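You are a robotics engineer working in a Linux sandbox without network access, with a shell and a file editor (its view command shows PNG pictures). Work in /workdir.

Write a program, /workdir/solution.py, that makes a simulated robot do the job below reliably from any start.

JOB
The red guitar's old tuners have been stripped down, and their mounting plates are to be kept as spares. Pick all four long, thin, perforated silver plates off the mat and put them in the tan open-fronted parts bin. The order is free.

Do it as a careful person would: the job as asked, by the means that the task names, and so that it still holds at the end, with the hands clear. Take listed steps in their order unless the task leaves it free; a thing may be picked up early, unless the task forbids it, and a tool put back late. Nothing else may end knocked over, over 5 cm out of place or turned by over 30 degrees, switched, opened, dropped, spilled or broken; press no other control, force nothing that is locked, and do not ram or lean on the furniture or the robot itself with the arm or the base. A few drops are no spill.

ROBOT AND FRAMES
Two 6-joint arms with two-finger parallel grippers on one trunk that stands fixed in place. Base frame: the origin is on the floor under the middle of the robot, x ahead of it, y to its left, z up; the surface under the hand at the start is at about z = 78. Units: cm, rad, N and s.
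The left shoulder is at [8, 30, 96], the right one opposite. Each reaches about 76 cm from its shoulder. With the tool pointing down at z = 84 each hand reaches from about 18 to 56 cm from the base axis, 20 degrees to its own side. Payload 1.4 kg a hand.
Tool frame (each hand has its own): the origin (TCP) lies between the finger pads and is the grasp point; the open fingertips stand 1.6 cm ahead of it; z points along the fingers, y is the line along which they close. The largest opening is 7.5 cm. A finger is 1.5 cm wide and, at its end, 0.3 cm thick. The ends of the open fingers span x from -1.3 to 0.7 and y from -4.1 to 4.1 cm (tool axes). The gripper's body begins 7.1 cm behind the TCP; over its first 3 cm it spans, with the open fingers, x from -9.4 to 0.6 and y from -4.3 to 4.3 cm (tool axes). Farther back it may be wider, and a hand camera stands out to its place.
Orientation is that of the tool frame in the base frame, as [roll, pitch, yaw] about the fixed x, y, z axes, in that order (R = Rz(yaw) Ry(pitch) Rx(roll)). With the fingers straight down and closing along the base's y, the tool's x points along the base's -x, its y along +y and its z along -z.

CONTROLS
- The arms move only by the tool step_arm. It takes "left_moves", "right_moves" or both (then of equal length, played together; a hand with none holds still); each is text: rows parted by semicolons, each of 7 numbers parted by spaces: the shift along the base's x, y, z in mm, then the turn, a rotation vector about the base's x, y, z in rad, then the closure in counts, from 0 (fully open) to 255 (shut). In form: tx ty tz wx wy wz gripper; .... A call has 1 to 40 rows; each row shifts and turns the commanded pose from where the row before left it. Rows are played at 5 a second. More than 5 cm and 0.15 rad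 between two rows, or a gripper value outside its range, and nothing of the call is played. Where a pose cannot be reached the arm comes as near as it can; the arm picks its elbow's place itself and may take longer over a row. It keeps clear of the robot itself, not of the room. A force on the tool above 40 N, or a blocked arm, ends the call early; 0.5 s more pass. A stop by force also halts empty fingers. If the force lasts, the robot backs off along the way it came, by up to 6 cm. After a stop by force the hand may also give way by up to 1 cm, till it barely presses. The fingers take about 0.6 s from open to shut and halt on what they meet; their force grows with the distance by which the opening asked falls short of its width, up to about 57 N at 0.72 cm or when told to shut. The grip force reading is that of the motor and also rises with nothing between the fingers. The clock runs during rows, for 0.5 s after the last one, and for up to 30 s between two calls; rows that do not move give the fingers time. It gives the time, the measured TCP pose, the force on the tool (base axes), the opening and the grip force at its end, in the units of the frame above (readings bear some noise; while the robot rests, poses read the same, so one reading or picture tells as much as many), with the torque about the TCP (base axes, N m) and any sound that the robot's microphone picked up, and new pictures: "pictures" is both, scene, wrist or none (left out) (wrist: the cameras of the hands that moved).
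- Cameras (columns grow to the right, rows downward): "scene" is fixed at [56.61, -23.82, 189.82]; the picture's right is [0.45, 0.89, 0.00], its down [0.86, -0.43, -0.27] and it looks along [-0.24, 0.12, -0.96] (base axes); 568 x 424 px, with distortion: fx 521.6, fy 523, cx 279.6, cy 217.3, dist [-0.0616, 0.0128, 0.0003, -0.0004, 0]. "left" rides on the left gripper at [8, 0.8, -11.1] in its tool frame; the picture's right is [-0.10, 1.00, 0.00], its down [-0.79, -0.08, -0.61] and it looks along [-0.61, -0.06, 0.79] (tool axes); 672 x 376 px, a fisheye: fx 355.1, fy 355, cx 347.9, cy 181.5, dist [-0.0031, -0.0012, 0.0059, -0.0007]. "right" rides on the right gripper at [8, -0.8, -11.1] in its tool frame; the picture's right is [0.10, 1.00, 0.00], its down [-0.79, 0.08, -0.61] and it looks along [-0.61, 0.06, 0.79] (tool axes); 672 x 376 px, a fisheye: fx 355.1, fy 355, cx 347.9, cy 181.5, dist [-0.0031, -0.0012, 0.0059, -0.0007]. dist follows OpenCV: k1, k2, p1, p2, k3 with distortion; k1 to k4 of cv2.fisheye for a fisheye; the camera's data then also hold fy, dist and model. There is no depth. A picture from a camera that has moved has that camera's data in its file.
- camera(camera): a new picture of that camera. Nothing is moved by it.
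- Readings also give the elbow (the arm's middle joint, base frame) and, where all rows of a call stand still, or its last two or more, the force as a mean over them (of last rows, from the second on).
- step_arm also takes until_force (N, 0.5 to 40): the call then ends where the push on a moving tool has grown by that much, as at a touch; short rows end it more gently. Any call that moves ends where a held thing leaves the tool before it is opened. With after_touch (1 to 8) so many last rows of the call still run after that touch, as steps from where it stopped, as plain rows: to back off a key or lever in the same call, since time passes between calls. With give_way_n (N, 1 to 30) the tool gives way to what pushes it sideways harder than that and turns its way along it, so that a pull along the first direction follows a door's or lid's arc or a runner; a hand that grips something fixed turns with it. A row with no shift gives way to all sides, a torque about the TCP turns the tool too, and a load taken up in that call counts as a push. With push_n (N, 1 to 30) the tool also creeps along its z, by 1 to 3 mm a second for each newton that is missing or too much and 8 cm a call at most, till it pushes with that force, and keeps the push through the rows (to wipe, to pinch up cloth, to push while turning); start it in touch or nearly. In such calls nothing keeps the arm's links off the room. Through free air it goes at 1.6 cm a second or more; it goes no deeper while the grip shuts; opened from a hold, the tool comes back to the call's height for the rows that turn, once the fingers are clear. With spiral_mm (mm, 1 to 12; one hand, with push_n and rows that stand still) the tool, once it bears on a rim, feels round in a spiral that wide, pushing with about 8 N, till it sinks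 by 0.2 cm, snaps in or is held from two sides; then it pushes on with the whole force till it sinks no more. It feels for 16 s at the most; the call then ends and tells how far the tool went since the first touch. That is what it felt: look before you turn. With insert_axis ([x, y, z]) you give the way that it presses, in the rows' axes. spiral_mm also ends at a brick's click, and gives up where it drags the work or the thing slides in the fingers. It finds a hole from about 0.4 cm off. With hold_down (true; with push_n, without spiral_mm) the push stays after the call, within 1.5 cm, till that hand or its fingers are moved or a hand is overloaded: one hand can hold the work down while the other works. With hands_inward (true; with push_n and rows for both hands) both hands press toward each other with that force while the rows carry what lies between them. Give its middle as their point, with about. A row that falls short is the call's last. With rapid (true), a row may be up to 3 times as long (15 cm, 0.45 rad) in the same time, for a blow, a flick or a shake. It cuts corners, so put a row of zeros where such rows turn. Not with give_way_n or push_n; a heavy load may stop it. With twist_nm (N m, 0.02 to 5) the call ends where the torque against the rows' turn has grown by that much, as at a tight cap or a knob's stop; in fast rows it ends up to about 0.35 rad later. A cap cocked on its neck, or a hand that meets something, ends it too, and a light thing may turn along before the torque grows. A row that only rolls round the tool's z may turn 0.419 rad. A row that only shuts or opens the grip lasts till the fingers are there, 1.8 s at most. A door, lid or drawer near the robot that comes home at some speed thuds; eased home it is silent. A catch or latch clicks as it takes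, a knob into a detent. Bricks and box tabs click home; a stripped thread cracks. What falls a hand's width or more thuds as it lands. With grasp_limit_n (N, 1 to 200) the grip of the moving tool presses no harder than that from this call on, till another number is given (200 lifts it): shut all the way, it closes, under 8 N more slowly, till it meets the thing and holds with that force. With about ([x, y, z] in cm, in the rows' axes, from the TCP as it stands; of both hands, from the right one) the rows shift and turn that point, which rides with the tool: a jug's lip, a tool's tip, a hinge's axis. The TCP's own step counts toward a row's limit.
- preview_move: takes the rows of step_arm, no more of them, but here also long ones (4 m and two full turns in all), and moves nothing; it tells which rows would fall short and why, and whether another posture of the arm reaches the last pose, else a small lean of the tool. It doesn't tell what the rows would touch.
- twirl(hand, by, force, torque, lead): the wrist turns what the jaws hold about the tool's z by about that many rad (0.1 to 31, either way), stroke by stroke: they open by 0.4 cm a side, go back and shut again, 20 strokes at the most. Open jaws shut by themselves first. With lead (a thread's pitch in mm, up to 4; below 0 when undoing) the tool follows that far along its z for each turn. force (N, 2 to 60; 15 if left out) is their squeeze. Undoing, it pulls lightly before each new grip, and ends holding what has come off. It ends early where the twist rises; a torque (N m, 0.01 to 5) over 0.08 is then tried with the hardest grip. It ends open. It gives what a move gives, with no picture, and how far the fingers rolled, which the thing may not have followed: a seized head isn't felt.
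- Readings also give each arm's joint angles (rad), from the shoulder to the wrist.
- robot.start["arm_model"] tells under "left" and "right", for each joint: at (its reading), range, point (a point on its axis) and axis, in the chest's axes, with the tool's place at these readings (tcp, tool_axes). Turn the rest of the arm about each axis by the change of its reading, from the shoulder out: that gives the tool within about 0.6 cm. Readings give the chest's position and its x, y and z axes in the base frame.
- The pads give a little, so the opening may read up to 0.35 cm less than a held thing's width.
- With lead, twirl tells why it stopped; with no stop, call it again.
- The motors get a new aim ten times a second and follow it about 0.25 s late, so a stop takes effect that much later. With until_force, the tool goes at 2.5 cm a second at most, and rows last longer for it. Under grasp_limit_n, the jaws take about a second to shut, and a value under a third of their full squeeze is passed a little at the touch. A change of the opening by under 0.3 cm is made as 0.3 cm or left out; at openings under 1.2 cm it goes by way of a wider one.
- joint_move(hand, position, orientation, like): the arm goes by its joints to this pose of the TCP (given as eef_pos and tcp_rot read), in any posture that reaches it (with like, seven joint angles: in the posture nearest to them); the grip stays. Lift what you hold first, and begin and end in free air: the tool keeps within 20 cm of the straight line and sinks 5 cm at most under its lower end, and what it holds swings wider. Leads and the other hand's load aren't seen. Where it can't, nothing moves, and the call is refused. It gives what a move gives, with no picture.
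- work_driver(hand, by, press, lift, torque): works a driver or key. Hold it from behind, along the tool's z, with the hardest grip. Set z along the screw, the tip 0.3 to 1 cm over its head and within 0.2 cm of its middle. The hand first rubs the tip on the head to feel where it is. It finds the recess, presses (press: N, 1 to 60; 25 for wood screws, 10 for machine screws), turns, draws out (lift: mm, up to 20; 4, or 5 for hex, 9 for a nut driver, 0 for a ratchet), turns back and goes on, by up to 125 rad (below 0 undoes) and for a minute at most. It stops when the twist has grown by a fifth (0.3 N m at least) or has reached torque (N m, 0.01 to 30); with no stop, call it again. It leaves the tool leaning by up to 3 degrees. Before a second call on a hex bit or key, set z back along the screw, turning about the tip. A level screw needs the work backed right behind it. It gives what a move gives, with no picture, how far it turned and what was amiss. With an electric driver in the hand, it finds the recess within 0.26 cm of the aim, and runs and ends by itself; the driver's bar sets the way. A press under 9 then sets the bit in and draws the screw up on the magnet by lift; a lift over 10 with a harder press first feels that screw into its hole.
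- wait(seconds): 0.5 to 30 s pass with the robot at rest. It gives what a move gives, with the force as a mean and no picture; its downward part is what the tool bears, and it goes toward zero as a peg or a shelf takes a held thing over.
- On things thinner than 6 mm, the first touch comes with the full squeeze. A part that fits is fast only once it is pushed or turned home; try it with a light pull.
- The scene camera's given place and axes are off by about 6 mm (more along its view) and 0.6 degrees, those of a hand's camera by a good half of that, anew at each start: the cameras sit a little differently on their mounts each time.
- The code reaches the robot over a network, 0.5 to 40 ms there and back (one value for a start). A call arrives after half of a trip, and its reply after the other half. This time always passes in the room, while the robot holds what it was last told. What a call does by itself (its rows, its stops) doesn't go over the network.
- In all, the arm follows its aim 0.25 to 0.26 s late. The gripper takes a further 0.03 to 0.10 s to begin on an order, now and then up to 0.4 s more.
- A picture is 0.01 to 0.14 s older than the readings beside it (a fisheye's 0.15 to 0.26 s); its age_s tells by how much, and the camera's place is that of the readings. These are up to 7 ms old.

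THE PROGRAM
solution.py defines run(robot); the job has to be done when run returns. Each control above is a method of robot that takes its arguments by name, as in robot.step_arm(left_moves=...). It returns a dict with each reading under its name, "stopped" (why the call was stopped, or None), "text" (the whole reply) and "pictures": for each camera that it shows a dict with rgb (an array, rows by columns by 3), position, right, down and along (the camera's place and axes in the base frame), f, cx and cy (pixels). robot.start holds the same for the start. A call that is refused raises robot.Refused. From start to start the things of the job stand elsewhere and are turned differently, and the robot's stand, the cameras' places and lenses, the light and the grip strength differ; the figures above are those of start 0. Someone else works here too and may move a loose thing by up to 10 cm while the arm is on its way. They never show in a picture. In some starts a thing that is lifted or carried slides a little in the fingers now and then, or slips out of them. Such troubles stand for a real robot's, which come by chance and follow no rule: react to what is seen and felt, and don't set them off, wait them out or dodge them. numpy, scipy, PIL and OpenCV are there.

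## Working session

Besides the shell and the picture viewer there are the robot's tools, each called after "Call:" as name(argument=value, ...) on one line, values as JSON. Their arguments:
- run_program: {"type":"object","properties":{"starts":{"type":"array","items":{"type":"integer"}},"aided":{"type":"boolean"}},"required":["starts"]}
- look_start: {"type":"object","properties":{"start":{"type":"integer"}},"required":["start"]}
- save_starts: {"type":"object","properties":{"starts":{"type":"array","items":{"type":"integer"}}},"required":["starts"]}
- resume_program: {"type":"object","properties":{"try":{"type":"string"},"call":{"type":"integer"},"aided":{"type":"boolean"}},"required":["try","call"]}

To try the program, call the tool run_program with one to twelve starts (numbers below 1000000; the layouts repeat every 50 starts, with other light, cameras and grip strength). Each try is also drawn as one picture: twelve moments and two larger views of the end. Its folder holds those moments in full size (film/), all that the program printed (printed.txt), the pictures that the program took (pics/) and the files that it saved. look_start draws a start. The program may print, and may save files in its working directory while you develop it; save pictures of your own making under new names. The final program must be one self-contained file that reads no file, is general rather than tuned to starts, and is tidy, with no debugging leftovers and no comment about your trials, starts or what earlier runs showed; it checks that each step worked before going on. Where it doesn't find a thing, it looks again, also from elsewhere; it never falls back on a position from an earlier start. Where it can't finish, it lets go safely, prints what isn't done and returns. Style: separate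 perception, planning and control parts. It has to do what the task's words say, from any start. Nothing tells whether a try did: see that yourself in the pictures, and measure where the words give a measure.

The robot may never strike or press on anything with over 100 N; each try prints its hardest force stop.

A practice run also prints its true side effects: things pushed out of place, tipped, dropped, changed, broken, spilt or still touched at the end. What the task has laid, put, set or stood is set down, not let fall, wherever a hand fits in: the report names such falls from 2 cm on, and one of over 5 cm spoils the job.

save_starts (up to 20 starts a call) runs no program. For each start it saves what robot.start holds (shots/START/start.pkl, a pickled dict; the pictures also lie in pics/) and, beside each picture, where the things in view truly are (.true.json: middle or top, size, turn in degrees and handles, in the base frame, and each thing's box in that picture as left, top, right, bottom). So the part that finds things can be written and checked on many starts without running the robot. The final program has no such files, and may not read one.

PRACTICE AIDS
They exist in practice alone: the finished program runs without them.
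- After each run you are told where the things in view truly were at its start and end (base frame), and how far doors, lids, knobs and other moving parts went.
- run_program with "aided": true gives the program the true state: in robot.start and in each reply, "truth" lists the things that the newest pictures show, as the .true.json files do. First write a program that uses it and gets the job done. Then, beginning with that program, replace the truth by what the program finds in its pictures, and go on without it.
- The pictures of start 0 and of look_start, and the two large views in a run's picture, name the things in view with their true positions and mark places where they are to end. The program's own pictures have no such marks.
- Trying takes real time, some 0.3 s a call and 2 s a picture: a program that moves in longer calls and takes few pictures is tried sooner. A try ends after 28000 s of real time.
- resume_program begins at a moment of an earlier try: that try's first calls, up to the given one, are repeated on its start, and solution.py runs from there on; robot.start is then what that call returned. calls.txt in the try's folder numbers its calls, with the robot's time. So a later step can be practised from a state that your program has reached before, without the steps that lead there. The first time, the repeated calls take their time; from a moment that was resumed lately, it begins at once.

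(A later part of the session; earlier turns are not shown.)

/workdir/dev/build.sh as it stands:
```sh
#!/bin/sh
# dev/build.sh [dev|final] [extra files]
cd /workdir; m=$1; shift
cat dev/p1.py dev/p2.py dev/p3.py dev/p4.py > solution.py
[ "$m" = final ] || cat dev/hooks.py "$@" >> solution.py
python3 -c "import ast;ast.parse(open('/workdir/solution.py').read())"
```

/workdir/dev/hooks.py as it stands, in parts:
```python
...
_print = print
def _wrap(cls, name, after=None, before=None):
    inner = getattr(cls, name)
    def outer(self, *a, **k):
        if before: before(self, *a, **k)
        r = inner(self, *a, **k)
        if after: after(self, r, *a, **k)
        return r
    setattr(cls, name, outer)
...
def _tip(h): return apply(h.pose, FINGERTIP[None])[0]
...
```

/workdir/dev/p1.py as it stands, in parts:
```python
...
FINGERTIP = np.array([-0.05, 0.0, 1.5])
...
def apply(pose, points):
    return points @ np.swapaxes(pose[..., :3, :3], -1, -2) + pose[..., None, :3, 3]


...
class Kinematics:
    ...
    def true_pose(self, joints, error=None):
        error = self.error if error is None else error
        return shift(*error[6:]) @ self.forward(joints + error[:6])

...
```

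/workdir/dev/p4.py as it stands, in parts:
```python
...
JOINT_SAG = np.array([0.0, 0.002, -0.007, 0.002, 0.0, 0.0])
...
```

```bash
cd /workdir; cat dev/brief.sh; for s in 65 69 68; do echo "== $s"; grep -v -e rebase -e opening runs/012_start$s/log.txt | cut -c1-170; done | head -230
```

```text
#!/bin/sh
# short view of a run's logs
for d in /workdir/runs/$1*; do echo "== $d"; grep -E "TOUCH|STAGE|PRINT|BAD|FRESH|TEXT|LAY|cpu" $d/log.txt | cut -c1-${2:-140}; done
== 65
 10.4 #5 survey [54.82  2.27] -24 [(64.5, -17.0, 17), (56.2, 25.5, -1), (54.8, 21.8, -1), (45.5, -14.9, 168)] laid 0
 20.5 #7 look0 l h16.9 OK d [-0.08 -1.04 -0.83] 6.1 surp 3.2 mount [ 0.2  0.2 -0. ] B77:0.82 40:1.00 98:0.92 98:1.00 98:1.00
 27.1 #9 survey [54.84  2.26] -24 [(64.5, -17.0, 17), (54.8, 21.8, -1), (56.2, 25.5, -1), (45.5, -14.9, 168)] laid 0
 37.7 #11 look1 r h16.7 OK d [ 0.26 -2.9  -0.66] 2.7 surp 3.0 mount [0.2 0.2 0.6] B69:0.96 53:1.00 53:0.79 66:0.64 75:1.00
 44.5 #13 survey [54.84  2.25] -24 [(64.5, -17.0, 17), (54.8, 21.8, -1), (56.2, 25.5, -1), (45.5, -14.9, 168)] laid 0
 44.5 #13 TOUCH left  plate [56.15 25.48] cost 2.8 at [4.23 0.  ] pitch 33 roll 0 room 9.2 slack 0.39
 62.4 #15 look2 l h15.2 OK d [ 0.14 -0.46  0.03] 0.7 surp 1.2 mount [ 0.2  0.2 -0. ] B28:0.82
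 66.0 #17 look3 l h6.0 OK d [-0.08 -0.12  0.2 ] 1.0 surp 2.4 mount [ 0.2  0.2 -0. ] B47:0.85 30:1.00 34:1.00
 68.5 #19 look4 l h1.3 OK d [ 0.1  -0.09 -0.  ] 0.5 surp 1.6 mount [ 0.2  0.2 -0. ] B43:0.77 63:1.00 66:0.98
 71.0 #22 settled [ 0.17 -0.08  0.1 ] 0.3
 73.7 #25 pressed h-0.35 over 1.37 slid [-0.    0.11] F [-1.6, -0.1, 5.2]
 78.1 #27 LAY cost 1.8 room 1.4 at [ 4.14 -1.2   1.17]
 81.5 #29 look5 l h15.1 OK d [-0.37  0.72  0.16] 1.3 surp 4.1 mount [ 0.2  0.2 -0. ] B39:0.95 4:0.50
 88.4 #34 pressed h-0.25 over 1.79 slid [ 0.14 -0.07] F [-2.6, 0.6, 2.8]
101.0 #39 survey [54.83  2.26] -24 [(64.5, -17.0, 17), (54.8, 21.8, -1), (45.5, -14.9, 168)] laid 1
101.0 #39 TOUCH left  plate [54.77 21.75] cost 2.4 at [4.23 0.  ] pitch 33 roll 0 room 5.3 slack 0.42
119.6 #41 look6 l h14.8 OK d [-0.04  0.05 -0.05] 0.3 surp 0.6 mount [ 0.2  0.2 -0. ] B32:0.81
123.0 #43 look7 l h5.7 OK d [ 0.12 -0.18  0.16] 0.7 surp 2.2 mount [0.2  0.12 0.2 ] B42:0.86 36:1.00
125.5 #45 look8 l h1.0 OK d [ 0.06 -0.05 -0.09] 0.3 surp 1.2 mount [0.2  0.12 0.2 ] B37:0.81 69:0.93
127.3 #47 settled [ 0.11 -0.02 -0.08] 0.4
129.2 #49 pressed h-0.11 over 1.05 slid [ 0.09 -0.03] F [0.3, -0.6, 5.0]
133.9 #51 LAY cost 1.9 room 1.5 at [4.12 0.85 1.15]
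137.1 #53 look9 l h14.8 OK d [-0.05  0.4  -0.02] 0.7 surp 2.3 mount [0.2  0.12 0.2 ] B37:0.95 3:0.67
143.0 #57 pressed h0.23 over 1.95 slid [ 0.2  -0.07] F [2.3, -0.9, 2.7]
155.7 #62 survey [54.85  2.26] -24 [(64.5, -17.0, 17), (45.5, -14.9, 168)] laid 2
155.7 #62 TOUCH left  plate [ 45.48 -14.86] cost 3.6 at [4.17 0.03] pitch 40 roll -4 room 5.4 slack 0.18
175.6 #64 look10 l h15.1 OK d [ 0.05 -0.13  0.01] 1.0 surp 2.3 mount [ 0.2  0.2 -0. ] B40:0.68 98:1.00
179.2 #66 look11 l h5.0 OK d [ 0.1  -0.09 -0.32] 0.5 surp 2.7 mount [ 0.2  0.2 -0. ] B36:0.97 15:1.00 51:0.84
181.7 #68 look12 l h0.2 OK d [ 0.09 -0.07 -0.2 ] 0.5 surp 2.2 mount [ 0.2  0.2 -0. ] B23:0.96 62:0.82
186.0 #72 PRINT left hand: the fingertips don't come to their place
197.1 #75 survey [54.85  2.25] -24 [(64.5, -17.0, 17), (45.5, -14.9, 168)] laid 2
197.1 #75 TOUCH right  plate [ 45.48 -14.86] cost 3.6 at [-0.54  0.  ] pitch -8 roll 0 room 5.3 slack 0.23
213.8 #77 look13 r h14.8 OK d [ 0.07 -0.08  0.13] 0.5 surp 1.5 mount [0.2 0.2 0.6] B56:0.96 42:1.00 83:1.00
217.3 #79 look14 r h5.6 OK d [0.18 0.08 0.02] 0.3 surp 1.1 mount [0.2 0.2 0.6] B25:1.00 92:1.00
219.9 #81 look15 r h1.0 OK d [-0.03  0.09  0.03] 0.3 surp 1.5 mount [0.2 0.2 0.6] B19:0.89 98:0.94
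223.2 #85 settled [-0.15  0.   -0.12] 0.3
225.3 #87 pressed h-0.23 over 0.83 slid [-0.07 -0.07] F [0.7, 0.1, 2.7]
229.8 #89 LAY cost 4.3 room 0.8 at [4.21 1.85 1.36]
236.0 #91 look16 r h14.5 OK d [-0.37  0.03 -0.16] 0.7 surp 1.3 mount [0.2 0.2 0.6] B49:0.92
241.5 #94 pressed h0.65 over 1.60 slid [0.34 0.16] F [-7.8, -5.4, 3.0]
254.7 #99 survey [54.85  2.25] -24 [(64.5, -17.0, 17)] laid 3
254.7 #99 TOUCH right  plate [ 64.48 -16.99] cost 5.4 at [4.17 0.  ] pitch 40 roll 0 room 3.4 slack 0.14
266.2 #101 look17 r h14.8 OK d [ 0.18 -0.11  0.12] 0.8 surp 1.4 mount [0.2 0.2 0.6] B27:0.85
269.5 #103 look18 r h4.7 OK d [ 0.03  0.05 -0.17] 1.0 surp 2.4 mount [0.2 0.2 0.6] B27:0.96 59:0.88
272.0 #105 look19 r h1.1 OK d [ 0.05  0.07 -0.06] 0.3 surp 1.1 mount [0.28 0.12 0.8 ] B15:0.80 68:0.97
274.8 #108 settled [0.04 0.   0.14] 0.4
277.4 #111 pressed h-0.05 over 1.67 slid [0.   0.01] F [2.1, 0.5, 4.0]
281.9 #113 LAY cost 3.4 room 0.6 at [4.13 1.37 1.11]
285.0 #115 look20 r h14.6 OK d [-0.   -0.24  0.17] 0.6 surp 1.3 mount [0.28 0.12 0.8 ] B22:0.77
290.6 #118 pressed h0.84 over 1.41 slid [0.32 0.13] F [4.5, 3.6, 2.1]
304.1 #123 survey [54.85  2.25] -24 [] laid 4
304.1 #123 PRINT All four plates were laid in the bin, and none is left on the mat.
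304.1 #123 cpu 65
== 69
 10.3 #5 survey [49.06  2.32] 180 [(50.0, 15.4, 165), (55.5, -8.3, 175), (44.7, 30.0, 21), (31.5, -9.0, 6)] laid 0
 19.1 #7 look0 l h17.1 OK d [ 0.83  1.17 -0.34] 1.8 surp 2.4 mount [ 0.04  0.2  -0.2 ] B50:0.96 57:1.00 78:0.99 98:1.00
 24.4 #9 survey [49.06  2.32] 180 [(50.0, 15.4, 165), (55.5, -8.3, 175), (44.7, 30.0, 21), (31.5, -9.0, 6)] laid 0
 35.0 #11 look1 r h17.3 OK d [ 0.64  0.32 -0.37] 0.6 surp 1.2 mount [ 0.52  0.12 -0.2 ] B59:0.95 35:1.00 42:0.93 98:0.64
 42.1 #13 survey [49.06  2.32] 180 [(55.5, -8.3, 175), (50.0, 15.4, 165), (44.7, 30.0, 21), (31.5, -9.0, 6)] laid 0
 42.1 #13 TOUCH left  plate [44.71 30.02] cost 0.8 at [0.69 0.  ] pitch 16 roll 0 room 14.1 slack 0.45
 51.9 #15 look2 l h14.3 OK d [ 0.26 -0.33  0.1 ] 0.5 surp 2.2 mount [ 0.04  0.2  -0.2 ] B38:0.95 66:1.00 41:1.00
 55.2 #17 look3 l h5.4 OK d [ 0.18 -0.22 -0.06] 0.2 surp 1.9 mount [ 0.04  0.2  -0.2 ] B41:0.93 98:1.00 75:1.00
 57.8 #19 look4 l h1.0 OK d [-0.01  0.05 -0.03] 0.2 surp 2.4 mount [ 0.04  0.2  -0.2 ] B30:0.93 98:1.00 93:0.02
 57.8 #19 PRINT left hand: the plate isn't where it was
 65.2 #22 survey [49.04  2.32] 180 [(55.5, -8.3, 175), (50.0, 15.4, 165), (50.4, 37.1, 20), (31.5, -9.0, 6)] laid 0
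 65.2 #22 TOUCH left  plate [50.44 37.12] cost 0.8 at [0.69 0.  ] pitch 16 roll 0 room 20.9 slack 0.45
 74.6 #24 look5 l h14.3 OK d [-0.02  0.13  0.1 ] 0.2 surp 2.2 mount [ 0.04  0.2  -0.2 ] B20:1.00 27:1.00 42:1.00
 77.9 #26 look6 l h5.4 OK d [ 0.02 -0.   -0.11] 0.2 surp 1.0 mount [ 0.04  0.2  -0.2 ] 49:0.98 79:1.00
 80.4 #28 look7 l h1.1 OK d [ 0.12  0.   -0.06] 0.5 surp 1.1 mount [ 0.04  0.2  -0.2 ] 92:0.95
 82.9 #31 settled [ 0.13 -0.13 -0.01] 0.3
 84.7 #33 pressed h-0.24 over 0.82 slid [-0.1  -0.01] F [3.6, 0.6, 3.5]
 89.2 #35 LAY cost 0.8 room 2.0 at [ 4.28 -0.81  0.79]
 93.0 #37 look8 l h15.2 OK d [-0.08  0.35  0.09] 1.0 surp 2.0 mount [ 0.04  0.2  -0.2 ] B39:1.00 35:1.00
 98.0 #40 pressed h0.54 over 1.14 slid [ 0.01 -0.06] F [2.3, -0.8, 4.1]
110.2 #45 survey [49.06  2.32] 180 [(50.0, 15.4, 165), (55.5, -8.3, 175), (31.5, -9.0, 6)] laid 1
110.2 #45 TOUCH left  plate [31.48 -8.99] cost 2.3 at [-0.54  0.01] pitch -8 roll -4 room 2.8 slack 0.18
122.6 #47 look9 l h14.1 OK d [ 0.2   0.11 -0.26] 0.4 surp 2.0 mount [ 0.04  0.2  -0.2 ] B32:0.78 98:0.95
125.9 #49 look10 l h5.5 OK d [-0.06 -0.09 -0.15] 0.4 surp 1.6 mount [ 0.04  0.2  -0.2 ] B23:0.70 98:0.92
128.4 #51 look11 l h0.8 OK d [-0.04  0.08 -0.07] 0.3 surp 0.9 mount [ 0.04  0.2  -0.2 ] B13:0.92 98:0.66
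129.4 #52 settled [ 0.02  0.09 -0.1 ] 0.3
131.2 #54 pressed h0.02 over 1.38 slid [ 0.07 -0.08] F [1.2, -3.0, 4.8]
136.1 #56 LAY cost 1.1 room 1.9 at [4.3  1.41 0.99]
143.0 #58 look12 l h15.1 OK d [ 0.12 -0.13  0.44] 0.5 surp 2.8 mount [ 0.04  0.2  -0.2 ] B30:0.90 89:1.00
148.4 #61 pressed h0.47 over 1.12 slid [-0.03 -0.05] F [3.5, -1.6, 4.1]
160.5 #66 survey [49.04  2.32] 180 [(50.0, 15.4, 165), (55.5, -8.3, 175)] laid 2
160.5 #66 TOUCH left  plate [50.   15.44] cost 4.6 at [-1.17  0.03] pitch 33 roll -4 room 1.5 slack 0.40
169.8 #68 look13 l h14.6 OK d [-0.04  0.06  0.01] 0.5 surp 1.3 mount [ 0.04  0.2  -0.2 ] B49:1.00 16:1.00
173.1 #70 look14 l h5.4 OK d [-0.    0.06  0.04] 0.2 surp 0.8 mount [ 0.04  0.2  -0.2 ] B33:0.88 85:0.94
175.6 #72 look15 l h0.9 OK d [ 0.09 -0.05 -0.1 ] 0.5 surp 1.5 mount [ 0.04  0.2  -0.2 ] B26:0.92 86:0.98
178.2 #75 settled [ 0.02 -0.01 -0.09] 0.3
180.1 #77 pressed h-0.23 over 0.94 slid [-0.23 -0.  ] F [0.1, 0.9, 6.1]
184.5 #79 LAY cost 1.1 room 1.4 at [ 4.18 -1.02  1.06]
187.2 #81 look16 l h14.4 OK d [0.02 0.01 0.05] 0.1 surp 0.4 mount [ 0.04  0.2  -0.2 ] B44:0.91
192.2 #84 pressed h0.76 over 0.98 slid [ 0.23 -0.13] F [-0.3, -0.6, 3.5]
203.7 #89 survey [49.04  2.32] 180 [(55.5, -8.3, 175)] laid 3
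203.7 #89 TOUCH right rake [-4.95  0.  ] plate [55.55 -8.33] cost 27.5 at [-7.33 -0.06] pitch 14 roll 21 room 1.5 slack 0.46
213.6 #91 look17 r h15.1 OK d [ 0.28 -0.13  0.4 ] 0.9 surp 1.9 mount [ 0.52  0.12 -0.2 ] B48:0.98 98:1.00
217.1 #93 look18 r h5.3 OK d [ 0.05 -0.09  0.02] 0.1 surp 0.9 mount [ 0.52  0.12 -0.2 ] B36:0.94 25:0.96
219.6 #95 look19 r h1.0 BAD d [-0.01  0.    0.  ] 0.1 surp 0.3 mount [ 0.52  0.04 -0.  ] B15:0.73
220.6 #96 settled [-0.02 -0.08 -0.11] 0.1
222.4 #98 pressed h-0.07 over 1.02 slid [-0.19  0.08] F [-3.5, -1.1, 4.3]
234.3 #102 survey [49.06  2.32] 180 [(56.6, -8.5, 174)] laid 3
234.3 #102 TOUCH right rake [0.   6.95] plate [56.59 -8.48] cost 11.5 at [0.6  2.44] pitch 40 roll 21 room 0.7 slack 0.44
245.2 #104 look20 r h14.6 OK d [-0.05 -0.06  0.02] 0.2 surp 0.7 mount [ 0.52 -0.04  0.4 ] B37:0.78
248.5 #106 look21 r h5.5 OK d [-0.25 -0.19  0.26] 0.7 surp 2.6 mount [ 0.52 -0.04  0.4 ] B31:0.90 63:1.00
251.2 #108 look22 r h0.6 OK d [ 0.05 -0.02 -0.23] 0.3 surp 2.3 mount [ 0.52 -0.04  0.4 ] B9:1.00 56:0.82
253.3 #110 settled [ 0.07 -0.05  0.01] 0.1
255.9 #113 pressed h0.01 over 1.58 slid [0.16 0.11] F [-2.9, -1.6, 5.1]
268.7 #117 survey [49.03  2.32] 180 [(56.3, -12.0, 165)] laid 3
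268.7 #117 TOUCH right  plate [ 56.33 -11.97] cost 1.7 at [ 2.48 -0.02] pitch 25 roll 4 room 2.2 slack 0.25
278.6 #119 look23 r h14.7 OK d [0.22 0.39 0.14] 0.8 surp 1.7 mount [ 0.52 -0.04  0.4 ] B30:0.97 26:1.00
282.1 #121 look24 r h5.4 OK d [-0.03  0.14  0.11] 0.2 surp 1.3 mount [ 0.52 -0.04  0.4 ] B31:0.81 65:0.92
284.6 #123 look25 r h1.0 OK d [ 0.09  0.05 -0.12] 0.5 surp 1.6 mount [ 0.52 -0.04  0.4 ] B20:0.90 82:0.96
284.6 #123 settled [ 0.08  0.1  -0.12] 0.6
286.7 #125 pressed h0.16 over 1.53 slid [-0.02 -0.01] F [-2.4, 0.0, 4.4]
291.1 #127 LAY cost 0.8 room 1.9 at [4.28 0.74 0.8 ]
293.8 #129 look26 r h14.9 OK d [-0.12 -0.25  0.06] 0.5 surp 1.2 mount [ 0.52 -0.04  0.4 ] B44:1.00
300.9 #135 pressed h1.44 over 3.03 slid [0.33 0.24] F [3.3, 2.8, 9.2]
313.2 #140 survey [49.05  2.32] 180 [] laid 4
313.2 #140 PRINT All four plates were laid in the bin, and none is left on the mat.
313.2 #140 cpu 42
== 68
 10.4 #5 survey [48.63  7.58] -180 [(51.4, -9.2, 120), (30.1, 25.7, 74), (60.9, 23.6, 139), (40.2, -3.4, 174)] laid 0
 20.1 #7 look0 l h17.0 OK d [ 0.89  2.12 -0.44] 5.5 surp 2.7 mount [ 0.12 -0.12 -0.6 ] B38:1.00 98:0.99 98:1.00 98:1.00
 26.7 #9 survey [48.63  7.58] -180 [(51.4, -9.2, 120), (30.1, 25.7, 74), (60.9, 23.6, 139), (40.2, -3.4, 174)] laid 0
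 37.6 #11 look1 r h17.0 OK d [ 0.25  0.11 -0.52] 2.3 surp 1.2 mount [0.2 0.2 0.2] B70:0.89 98:1.00 98:0.99 90:1.00
 45.0 #13 survey [48.63  7.58] -180 [(51.4, -9.2, 120), (30.1, 25.7, 74), (60.9, 23.6, 139), (40.2, -3.4, 174)] laid 0
 45.0 #13 TOUCH left  plate [60.86 23.58] cost 0.9 at [ 0.68 -0.  ] pitch 25 roll 0 room 2.3 slack 0.23
 55.9 #15 look2 l h14.8 OK d [ 0.37 -0.34  0.16] 1.7 surp 2.2 mount [ 0.12 -0.04 -0.6 ] B56:0.96 36:0.92
 59.4 #17 look3 l h5.7 OK d [ 0.23 -0.03 -0.13] 0.7 surp 1.8 mount [ 0.12 -0.04 -0.6 ] B43:0.72 83:0.88
 61.9 #19 look4 l h1.2 BAD d [ 0.15 -0.1   0.05] 0.2 surp 1.5 mount [ 0.12 -0.12 -0.4 ] B19:0.95 95:0.22
 61.9 #19 PRINT left hand: the plate isn't where it was
 70.5 #22 survey [48.63  7.58] -180 [(51.4, -9.2, 120), (30.1, 25.7, 74), (56.8, 27.1, 139), (40.2, -3.4, 174)] laid 0
 70.5 #22 TOUCH left  plate [56.8 27.1] cost 0.9 at [-1.26  0.  ] pitch 8 roll 0 room 4.1 slack 0.24
 80.8 #24 look5 l h14.6 OK d [-0.28  0.08  0.09] 0.5 surp 1.9 mount [ 0.12 -0.12 -0.4 ] B69:0.77 92:1.00
 84.1 #26 look6 l h5.4 OK d [-0.05 -0.05  0.09] 0.2 surp 1.4 mount [ 0.12 -0.12 -0.4 ] B36:0.75 88:0.92
 86.6 #28 look7 l h1.1 OK d [ 0.03 -0.09  0.06] 0.4 surp 1.3 mount [ 0.12 -0.12 -0.4 ] B18:1.00 98:0.91
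 88.3 #30 settled [ 0.04  0.08 -0.15] 0.2
 90.2 #32 pressed h-0.13 over 1.01 slid [-0.  0.] F [0.4, -0.1, 4.5]
 94.7 #34 LAY cost 0.8 room 2.0 at [ 4.28 -0.87  0.79]
 97.8 #36 look8 l h14.3 OK d [-0.08  0.37  0.05] 1.2 surp 2.0 mount [ 0.12 -0.12 -0.4 ] B38:1.00 58:1.00
102.9 #39 pressed h0.46 over 0.99 slid [-0.06 -0.06] F [1.7, 0.0, 4.3]
114.0 #44 survey [48.64  7.58] -180 [(51.4, -9.2, 120), (30.1, 25.7, 74), (40.2, -3.4, 174)] laid 1
114.0 #44 TOUCH right  plate [51.36 -9.17] cost 1.5 at [-1.11  0.01] pitch 16 roll -4 room 2.3 slack 0.23
125.9 #46 look9 r h15.1 OK d [0.23 0.24 0.49] 0.9 surp 2.4 mount [0.2 0.2 0.2] B61:0.95 58:1.00 31:0.58 98:1.00
129.4 #48 look10 r h5.3 OK d [ 0.06  0.06 -0.15] 0.6 surp 1.7 mount [0.2  0.12 0.2 ] B36:0.94 88:0.97 11:0.73
132.2 #50 look11 r h0.6 OK d [ 0.06 -0.03 -0.12] 0.3 surp 1.5 mount [0.2  0.12 0.2 ] B28:0.96 98:0.88 6:1.00
135.8 #54 settled [ 0.02 -0.03 -0.16] 0.2
137.4 #56 pressed h-0.16 over 1.10 slid [-0.23  0.05] F [-1.4, -1.2, 3.3]
141.9 #58 LAY cost 0.9 room 1.9 at [4.28 0.64 0.79]
147.2 #60 look12 r h14.4 OK d [ 0.07 -0.24 -0.01] 0.6 surp 0.9 mount [0.2  0.12 0.2 ] B39:1.00
152.3 #63 pressed h0.91 over 1.61 slid [ 0.01 -0.  ] F [3.5, 4.8, 5.6]
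164.7 #68 survey [48.63  7.58] -180 [(30.1, 25.7, 74), (40.2, -3.4, 174)] laid 2
164.7 #68 TOUCH left  plate [30.07 25.71] cost 4.7 at [ 4.14 -0.01] pitch 8 roll 4 room 6.7 slack 0.26
172.4 #70 look13 l h14.5 OK d [ 0.24 -0.26 -0.15] 0.8 surp 1.5 mount [ 0.12 -0.12 -0.4 ] B12:0.67 38:1.00
175.7 #72 look14 l h5.2 OK d [ 0.07 -0.1  -0.27] 0.3 surp 1.3 mount [ 0.12 -0.12 -0.4 ] B1:1.00 58:1.00
178.2 #74 look15 l h0.7 OK d [ 0.07  0.03 -0.13] 0.7 surp 1.2 mount [ 0.12 -0.12 -0.4 ] 66:0.95
179.2 #75 settled [-0.13  0.03  0.04] 0.3
181.0 #77 pressed h-0.17 over 0.59 slid [-0.05 -0.08] F [-1.5, 0.7, 6.0]
185.5 #79 LAY cost 1.6 room 1.0 at [ 4.46 -0.93  1.06]
189.2 #81 look16 l h14.8 OK d [-0.22  0.3   0.2 ] 0.7 surp 1.4 mount [ 0.12 -0.12 -0.4 ] B37:1.00
193.9 #84 pressed h0.87 over 1.10 slid [-0.   -0.03] F [-0.4, -0.4, 3.2]
205.3 #89 survey [48.6   7.58] -180 [(40.2, -3.4, 174)] laid 3
205.3 #89 TOUCH left rake [0.   4.45] plate [40.16 -3.41] cost 11.5 at [-0.67 -2.6 ] pitch -26 roll -21 room 0.6 slack 0.23
221.3 #91 look17 l h14.6 OK d [ 0.14 -0.08 -0.12] 0.5 surp 0.9 mount [ 0.12 -0.12 -0.4 ] B47:0.91 56:0.98
224.6 #93 look18 l h5.6 OK d [-0.13 -0.16 -0.08] 1.1 surp 2.7 mount [ 0.12 -0.12 -0.4 ] B45:0.64 53:0.91
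227.2 #95 look19 l h1.1 OK d [-0.05  0.09 -0.05] 0.2 surp 1.2 mount [ 0.12 -0.12 -0.4 ] B21:0.33 56:0.70
227.2 #95 settled [-0.04  0.11 -0.07] 0.3
229.3 #97 pressed h-0.13 over 1.09 slid [-0.18  0.38] F [-3.6, 3.8, 3.3]
243.3 #101 survey [48.6   7.58] -180 [(40.2, -4.8, 175)] laid 3
243.3 #101 TOUCH right rake [0.   4.45] plate [40.16 -4.81] cost 4.9 at [-0.65  2.61] pitch -26 roll 12 room 1.4 slack 0.28
257.5 #103 look20 r h14.4 OK d [ 0.22  0.06 -0.05] 0.3 surp 1.0 mount [0.2  0.12 0.2 ] B60:0.87 88:1.00
260.8 #105 look21 r h5.2 OK d [ 0.1   0.02 -0.06] 0.4 surp 1.1 mount [0.2  0.12 0.2 ] B36:0.92 57:1.00
263.3 #107 look22 r h1.1 OK d [ 0.02 -0.01 -0.  ] 0.3 surp 1.5 mount [0.2  0.12 0.2 ] B32:0.66 51:0.94
263.3 #107 settled [-0.02 -0.1  -0.15] 0.3
265.4 #109 pressed h-0.21 over 0.84 slid [-0.07  0.06] F [-3.5, -2.2, 3.8]
277.1 #113 survey [48.6   7.58] -180 [(39.9, -6.6, 175)] laid 3
277.1 #113 TOUCH left  plate [39.92 -6.61] cost 1.0 at [ 2.49 -0.  ] pitch 16 roll 0 room 2.2 slack 0.23
290.6 #115 look23 l h14.8 OK d [-0.16  0.08  0.09] 0.6 surp 1.4 mount [ 0.12 -0.12 -0.4 ] B58:0.84 60:0.98
293.9 #117 look24 l h5.7 OK d [-0.   -0.   -0.11] 0.3 surp 0.9 mount [ 0.12 -0.12 -0.4 ] B40:0.80 73:0.95
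296.4 #119 look25 l h1.2 OK d [ 0.06  0.03 -0.03] 0.4 surp 1.0 mount [ 0.12 -0.12 -0.4 ] B18:0.83 83:0.92
296.4 #119 settled [ 0.01  0.07 -0.12] 0.3
298.4 #121 pressed h-0.12 over 1.06 slid [ 0.04 -0.06] F [0.0, -1.0, 2.0]
302.9 #123 LAY cost 0.8 room 1.9 at [4.27 0.9  0.79]
305.6 #125 look26 l h14.9 OK d [-0.04 -0.26  0.3 ] 0.7 surp 2.8 mount [ 0.12 -0.12 -0.4 ] B42:0.95
310.6 #128 pressed h1.03 over 1.22 slid [ 0.11 -0.11] F [1.3, -1.4, 3.7]
322.1 #133 survey [48.6   7.58] -180 [] laid 4
322.1 #133 PRINT All four plates were laid in the bin, and none is left on the mat.
322.1 #133 cpu 52
```

```bash
cd /workdir; grep -H -e FRESH -e STOP -e TEXT -e BAD -e cpu runs/012_*/log.txt | cut -c1-200
```

```text
runs/012_start17/log.txt:218.9 #101 cpu 29
runs/012_start51/log.txt:148.3 #61 look10 l h15.0 BAD d [-0.02 -0.24  0.13] 0.3 surp 0.6 mount [-0.04  0.28  0.8 ] B8:1.00
runs/012_start51/log.txt:199.0 #87 look15 r h5.3 BAD d [ 0.23 -0.14  0.05] 0.3 surp 1.8 mount [-0.28 -0.12 -0.2 ] B34:0.97 98:0.03
runs/012_start51/log.txt:250.6 #114 cpu 37
runs/012_start52/log.txt:254.7 #113 cpu 40
runs/012_start53/log.txt:102.6 #39 look8 l h1.0 BAD d [-0.02 -0.11  0.04] 0.1 surp 1.8 mount [ 0.2  -0.04 -0.8 ] B8:1.00 75:0.08
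runs/012_start53/log.txt:278.2 #118 cpu 41
runs/012_start54/log.txt:105.3 #35 look6 r h14.7 BAD d [ 0.01  0.06 -0.  ] 0.1 surp 0.2 mount [-0.2   0.12  0.4 ] B8:1.00
runs/012_start54/log.txt:204.1 #82 look14 l h15.0 BAD d [-0.01 -0.12  0.1 ] 0.4 surp 0.7 mount [-0.04  0.12 -0.4 ] B10:0.90
runs/012_start54/log.txt:238.7 #99 look17 l h14.7 BAD d [0.03 0.28 0.  ] 0.7 surp 1.6 mount [-0.04  0.12 -0.4 ] B5:0.80 6:0.50
runs/012_start54/log.txt:276.0 #121 cpu 44
runs/012_start59/log.txt:271.3 #119 cpu 48
runs/012_start63/log.txt: 61.7 #17 look3 l h5.5 BAD d [0.07 0.05 0.12] 0.3 surp 1.5 mount [-0.2   0.44 -0.2 ] B40:0.85 58:1.00 95:0.12
runs/012_start63/log.txt:185.3 #72 STOP t: 185.3 / left_eef_pos: [12.25, 66.51, 99.65] / left_tcp_rot: [3.14, 0.501, -1.743] / left_ft_force: [-0.3, 2.1, -0.1] / left_ft_torque: [-0.04, 0.01, 0.02] / 
runs/012_start63/log.txt:281.4 #116 look22 l h14.6 BAD d [-0.19 -0.35  0.08] 1.0 surp 2.0 mount [-0.12  0.36 -0.  ] B11:0.91
runs/012_start63/log.txt:316.1 #135 cpu 48
runs/012_start65/log.txt:304.1 #123 cpu 65
runs/012_start68/log.txt: 61.9 #19 look4 l h1.2 BAD d [ 0.15 -0.1   0.05] 0.2 surp 1.5 mount [ 0.12 -0.12 -0.4 ] B19:0.95 95:0.22
runs/012_start68/log.txt:322.1 #133 cpu 52
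runs/012_start69/log.txt:219.6 #95 look19 r h1.0 BAD d [-0.01  0.    0.  ] 0.1 surp 0.3 mount [ 0.52  0.04 -0.  ] B15:0.73
runs/012_start69/log.txt:313.2 #140 cpu 42
```

```bash
cd /workdir; ls runs/012_start65 runs/012_start65/film | head -70; sed -n 60,76p runs/012_start65/calls.txt | cut -c1-330; grep -n -A8 "look11" runs/012_start65/log.txt
```

```text
runs/012_start65:
calls.txt
film
film.png
log.txt
look00.jpg
look01.jpg
look02.jpg
look03.jpg
look04.jpg
look05.jpg
look06.jpg
look07.jpg
look08.jpg
look09.jpg
look10.jpg
look11.jpg
look12.jpg
look13.jpg
look14.jpg
look15.jpg
look16.jpg
look17.jpg
look18.jpg
look19.jpg
look20.jpg
looks.pkl
pics
printed.txt
solution.py

runs/012_start65/film:
00_0s.png
01_27s.png
02_44s.png
03_74s.png
04_94s.png
05_126s.png
06_156s.png
07_197s.png
08_217s.png
09_266s.png
10_285s.png
11_304s.png
60 148.8 s step_arm
61 155.7 s step_arm
62 155.8 s camera
63 174.7 s step_arm
64 175.6 s step_arm
65 178.2 s step_arm
66 179.2 s step_arm
67 180.8 s step_arm
68 181.7 s step_arm
69 183.1 s step_arm
70 184.1 s step_arm
71 185.0 s step_arm
72 186.0 s step_arm
73 189.3 s step_arm
74 197.1 s step_arm
75 197.1 s camera
76 212.8 s step_arm
37:179.2 #66 look11 l h5.0 OK d [ 0.1  -0.09 -0.32] 0.5 surp 2.7 mount [ 0.2  0.2 -0. ] B36:0.97 15:1.00 51:0.84
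38-181.7 #68 look12 l h0.2 OK d [ 0.09 -0.07 -0.2 ] 0.5 surp 2.2 mount [ 0.2  0.2 -0. ] B23:0.96 62:0.82
39-186.0 #72 PRINT left hand: the fingertips don't come to their place
40-197.1 #75 survey [54.85  2.25] -24 [(64.5, -17.0, 17), (45.5, -14.9, 168)] laid 2
41-197.1 #75 TOUCH right  plate [ 45.48 -14.86] cost 3.6 at [-0.54  0.  ] pitch -8 roll 0 room 5.3 slack 0.23
42-213.8 #77 rebase [ 0.    0.13 -0.67  0.96  0.    0.  ]
43-213.8 #77 look13 r h14.8 OK d [ 0.07 -0.08  0.13] 0.5 surp 1.5 mount [0.2 0.2 0.6] B56:0.96 42:1.00 83:1.00
44-217.3 #79 look14 r h5.6 OK d [0.18 0.08 0.02] 0.3 surp 1.1 mount [0.2 0.2 0.6] B25:1.00 92:1.00
45-219.9 #81 look15 r h1.0 OK d [-0.03  0.09  0.03] 0.3 surp 1.5 mount [0.2 0.2 0.6] B19:0.89 98:0.94
```

```bash
cd /workdir; sed -n 94,103p runs/012_start69/calls.txt | cut -c1-400; grep -n -A8 "look19" runs/012_start69/log.txt; sed -n 94,102p runs/012_start68/calls.txt | cut -c1-400
```

```text
94 218.7 s step_arm
95 219.6 s step_arm
96 220.6 s step_arm
97 221.7 s step_arm
98 222.4 s step_arm
99 225.2 s step_arm
100 228.4 s step_arm
101 234.3 s step_arm
102 234.3 s camera
103 244.3 s step_arm
60:219.6 #95 look19 r h1.0 BAD d [-0.01  0.    0.  ] 0.1 surp 0.3 mount [ 0.52  0.04 -0.  ] B15:0.73
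61-220.6 #96 settled [-0.02 -0.08 -0.11] 0.1
62-222.4 #98 pressed h-0.07 over 1.02 slid [-0.19  0.08] F [-3.5, -1.1, 4.3]
63-234.3 #102 survey [49.06  2.32] 180 [(56.6, -8.5, 174)] laid 3
64-234.3 #102 TOUCH right rake [0.   6.95] plate [56.59 -8.48] cost 11.5 at [0.6  2.44] pitch 40 roll 21 room 0.7 slack 0.44
65-234.3 #102 rebase [ 0.    0.    0.56 -1.04  0.12  0.  ]
66-245.2 #104 look20 r h14.6 OK d [-0.05 -0.06  0.02] 0.2 surp 0.7 mount [ 0.52 -0.04  0.4 ] B37:0.78
67-248.5 #106 look21 r h5.5 OK d [-0.25 -0.19  0.26] 0.7 surp 2.6 mount [ 0.52 -0.04  0.4 ] B31:0.90 63:1.00
68-251.2 #108 look22 r h0.6 OK d [ 0.05 -0.02 -0.23] 0.3 surp 2.3 mount [ 0.52 -0.04  0.4 ] B9:1.00 56:0.82
94 226.3 s step_arm
95 227.2 s step_arm
96 228.6 s step_arm
97 229.3 s step_arm
98 231.8 s step_arm
99 235.2 s step_arm
100 243.3 s step_arm
101 243.3 s camera
102 256.6 s step_arm
```

```bash
cd /workdir; cat >> dev/hooks.py <<'EOF'
_trace = open("trace.txt", "w")
def _played(self, r, *a, **k):
    c = apply(self.arm.true_pose(self.command - JOINT_SAG), FINGERTIP[None])[0]
    _print("%5.1f #%d" % (_state["t"], _state["calls"]), self.side[0], "tip", _tip(self), "cmd-tip", c - _tip(self), "dq", (self.command - self.joints) * 100, "q", self.joints, "F", _state["reply"][self.side + "_ft_force"], file=_trace, flush=True)
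_wrap(Hand, "play", _played)
EOF
dev/build.sh dev
```

```text
(no output)
```

Call:
run_program(starts=[65,69], aided=true)

```text
start 65: the program ran to its end; ended at 369 s after 146 calls; force stops 0; side effects: none; picture: runs/013_start65/film.png
truly, at the start (base frame, cm): tuner plate middle [64.6, -14.9, 78.2], turned 17.0 degrees; parts bin middle [54.8, 4.5, 84.2], turned 66.0 degrees; tuner plate middle [45.5, -12.8, 78.2], turned -12.0 degrees; tuner plate middle [54.7, 24.3, 78.2], turned 179.0 degrees; tuner plate middle [56.1, 28.1, 78.2], turned 0.0 degrees; stock tuner middle [49.2, 11.4, 79.5], turned -32.0 degrees; stock tuner key middle [49.5, 9.1, 79.6], turned to 0.0 degrees (shut 0.0, open 360.0); stock tuner middle [53.0, 9.8, 79.5], turned -50.0 degrees; stock tuner middle [47.0, 6.4, 79.5], turned -41.0 degrees; stock tuner key middle [52.7, 7.5, 79.6], turned to 0.0 degrees (shut 0.0, open 360.0); stock tuner key middle [47.0, 4.1, 79.6], turned to 0.0 degrees (shut 0.0, open 360.0); stock tuner middle [50.8, 4.8, 79.5], turned -59.0 degrees; stock tuner key middle [50.1, 2.6, 79.6], turned to 0.0 degrees (shut 0.0, open 360.0); steel parts dish middle [71.0, 32.0, 80.1], turned -90.0 degrees; red guitar low E-string tuning key middle [74.3, -41.4, 85.0], turned to 0.0 degrees (shut 0.0, open 360.0); red guitar A-string tuning key middle [76.5, -38.3, 84.5], turned to 0.0 degrees (shut 0.0, open 360.0)
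truly, at the end (base frame, cm): tuner plate middle [59.4, 4.3, 79.3], turned -27.0 degrees; parts bin middle [54.8, 4.5, 84.2], turned 66.0 degrees; tuner plate middle [59.3, 5.1, 78.9], turned 151.0 degrees; tuner plate middle [59.5, 3.5, 78.8], turned 156.0 degrees; tuner plate middle [58.9, 1.8, 78.6], turned -19.0 degrees; red guitar's saddle middle [39.7, -94.8, 88.3], turned -128.0 degrees; red cutaway guitar middle [59.2, -69.4, 83.3], turned -128.0 degrees
truly, parts that move: stock tuner key turns from 0 (shut) to 360 (open) degrees: 0 at the start, 0 to 0 on the way, 0 at the end; stock tuner key turns from 0 (shut) to 360 (open) degrees: 0 at the start, 0 to 0 on the way, 0 at the end; stock tuner key turns from 0 (shut) to 360 (open) degrees: 0 at the start, 0 to 0 on the way, 0 at the end; stock tuner key turns from 0 (shut) to 360 (open) degrees: 0 at the start, 0 to 0 on the way, 0 at the end; red guitar low E-string tuning key turns from 0 (shut) to 360 (open) degrees: 0 at the start, 0 to 0 on the way, 0 at the end; red guitar A-string tuning key turns from 0 (shut) to 360 (open) degrees: 0 at the start, 0 to 0 on the way, 0 at the end; low E tuner turns from -1 (shut) to 1 (open) degrees: -0 at the start, -0 to -0 on the way, -0 at the end; low E string post turns from 0 (shut) to 360 (open) degrees: -0 at the start, -0 to -0 on the way, -0 at the end
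right hand: the plate isn't where it was
All four plates were laid in the bin, and none is left on the mat.

start 69: the program ran to its end; ended at 279 s after 122 calls; force stops 0; side effects: none; picture: runs/013_start69/film.png
truly, at the start (base frame, cm): tuner plate middle [54.4, -8.6, 78.2], turned 176.0 degrees; parts bin middle [48.0, 2.0, 84.2], turned -90.0 degrees; tuner plate middle [30.7, -9.4, 78.2], turned -173.0 degrees; tuner plate middle [48.8, 14.8, 78.2], turned 165.0 degrees; tuner plate middle [43.5, 29.1, 78.2], turned -158.0 degrees; steel parts dish middle [66.0, 32.0, 80.1], turned -90.0 degrees; stock tuner key middle [51.5, 5.7, 79.6], turned to 0.0 degrees (shut 0.0, open 360.0); stock tuner key middle [55.0, 5.6, 79.6], turned to 0.0 degrees (shut 0.0, open 360.0); stock tuner middle [51.7, 3.4, 79.5], turned 145.0 degrees; stock tuner middle [51.8, -2.1, 79.5], turned 154.0 degrees; red guitar low E-string tuning key middle [69.3, -41.4, 85.0], turned to 0.0 degrees (shut 0.0, open 360.0); stock tuner middle [55.9, 3.4, 79.5], turned 163.0 degrees; stock tuner key middle [51.1, 0.2, 79.6], turned to 0.0 degrees (shut 0.0, open 360.0); red guitar A-string tuning key middle [71.5, -38.3, 84.5], turned to 0.0 degrees (shut 0.0, open 360.0); stock tuner middle [56.0, -2.0, 79.5], turned 172.0 degrees; low E tuner middle [71.6, -42.6, 85.0], turned to -0.0 degrees (shut -1.0, open 1.0)
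truly, at the end (base frame, cm): tuner plate middle [43.8, 1.1, 79.2], turned 179.0 degrees; parts bin middle [48.0, 2.0, 84.2], turned -90.0 degrees; tuner plate middle [43.7, 0.2, 78.6], turned 3.0 degrees; tuner plate middle [44.1, 3.0, 79.0], turned -178.0 degrees; tuner plate middle [44.0, 2.8, 78.6], turned 179.0 degrees; red guitar's saddle middle [34.7, -94.8, 88.3], turned -128.0 degrees; red cutaway guitar middle [54.2, -69.4, 83.3], turned -128.0 degrees
truly, parts that move: stock tuner key turns from 0 (shut) to 360 (open) degrees: 0 at the start, 0 to 0 on the way, 0 at the end; stock tuner key turns from 0 (shut) to 360 (open) degrees: 0 at the start, 0 to 0 on the way, 0 at the end; red guitar low E-string tuning key turns from 0 (shut) to 360 (open) degrees: 0 at the start, 0 to 0 on the way, 0 at the end; stock tuner key turns from 0 (shut) to 360 (open) degrees: 0 at the start, 0 to 0 on the way, 0 at the end; red guitar A-string tuning key turns from 0 (shut) to 360 (open) degrees: 0 at the start, 0 to 0 on the way, 0 at the end; low E tuner turns from -1 (shut) to 1 (open) degrees: -0 at the start, -0 to -0 on the way, -0 at the end; low E string post turns from 0 (shut) to 360 (open) degrees: -0 at the start, -0 to -0 on the way, -0 at the end; stock tuner key turns from 0 (shut) to 360 (open) degrees: 0 at the start, 0 to 0 on the way, 0 at the end
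All four plates were laid in the bin, and none is left on the mat.
```

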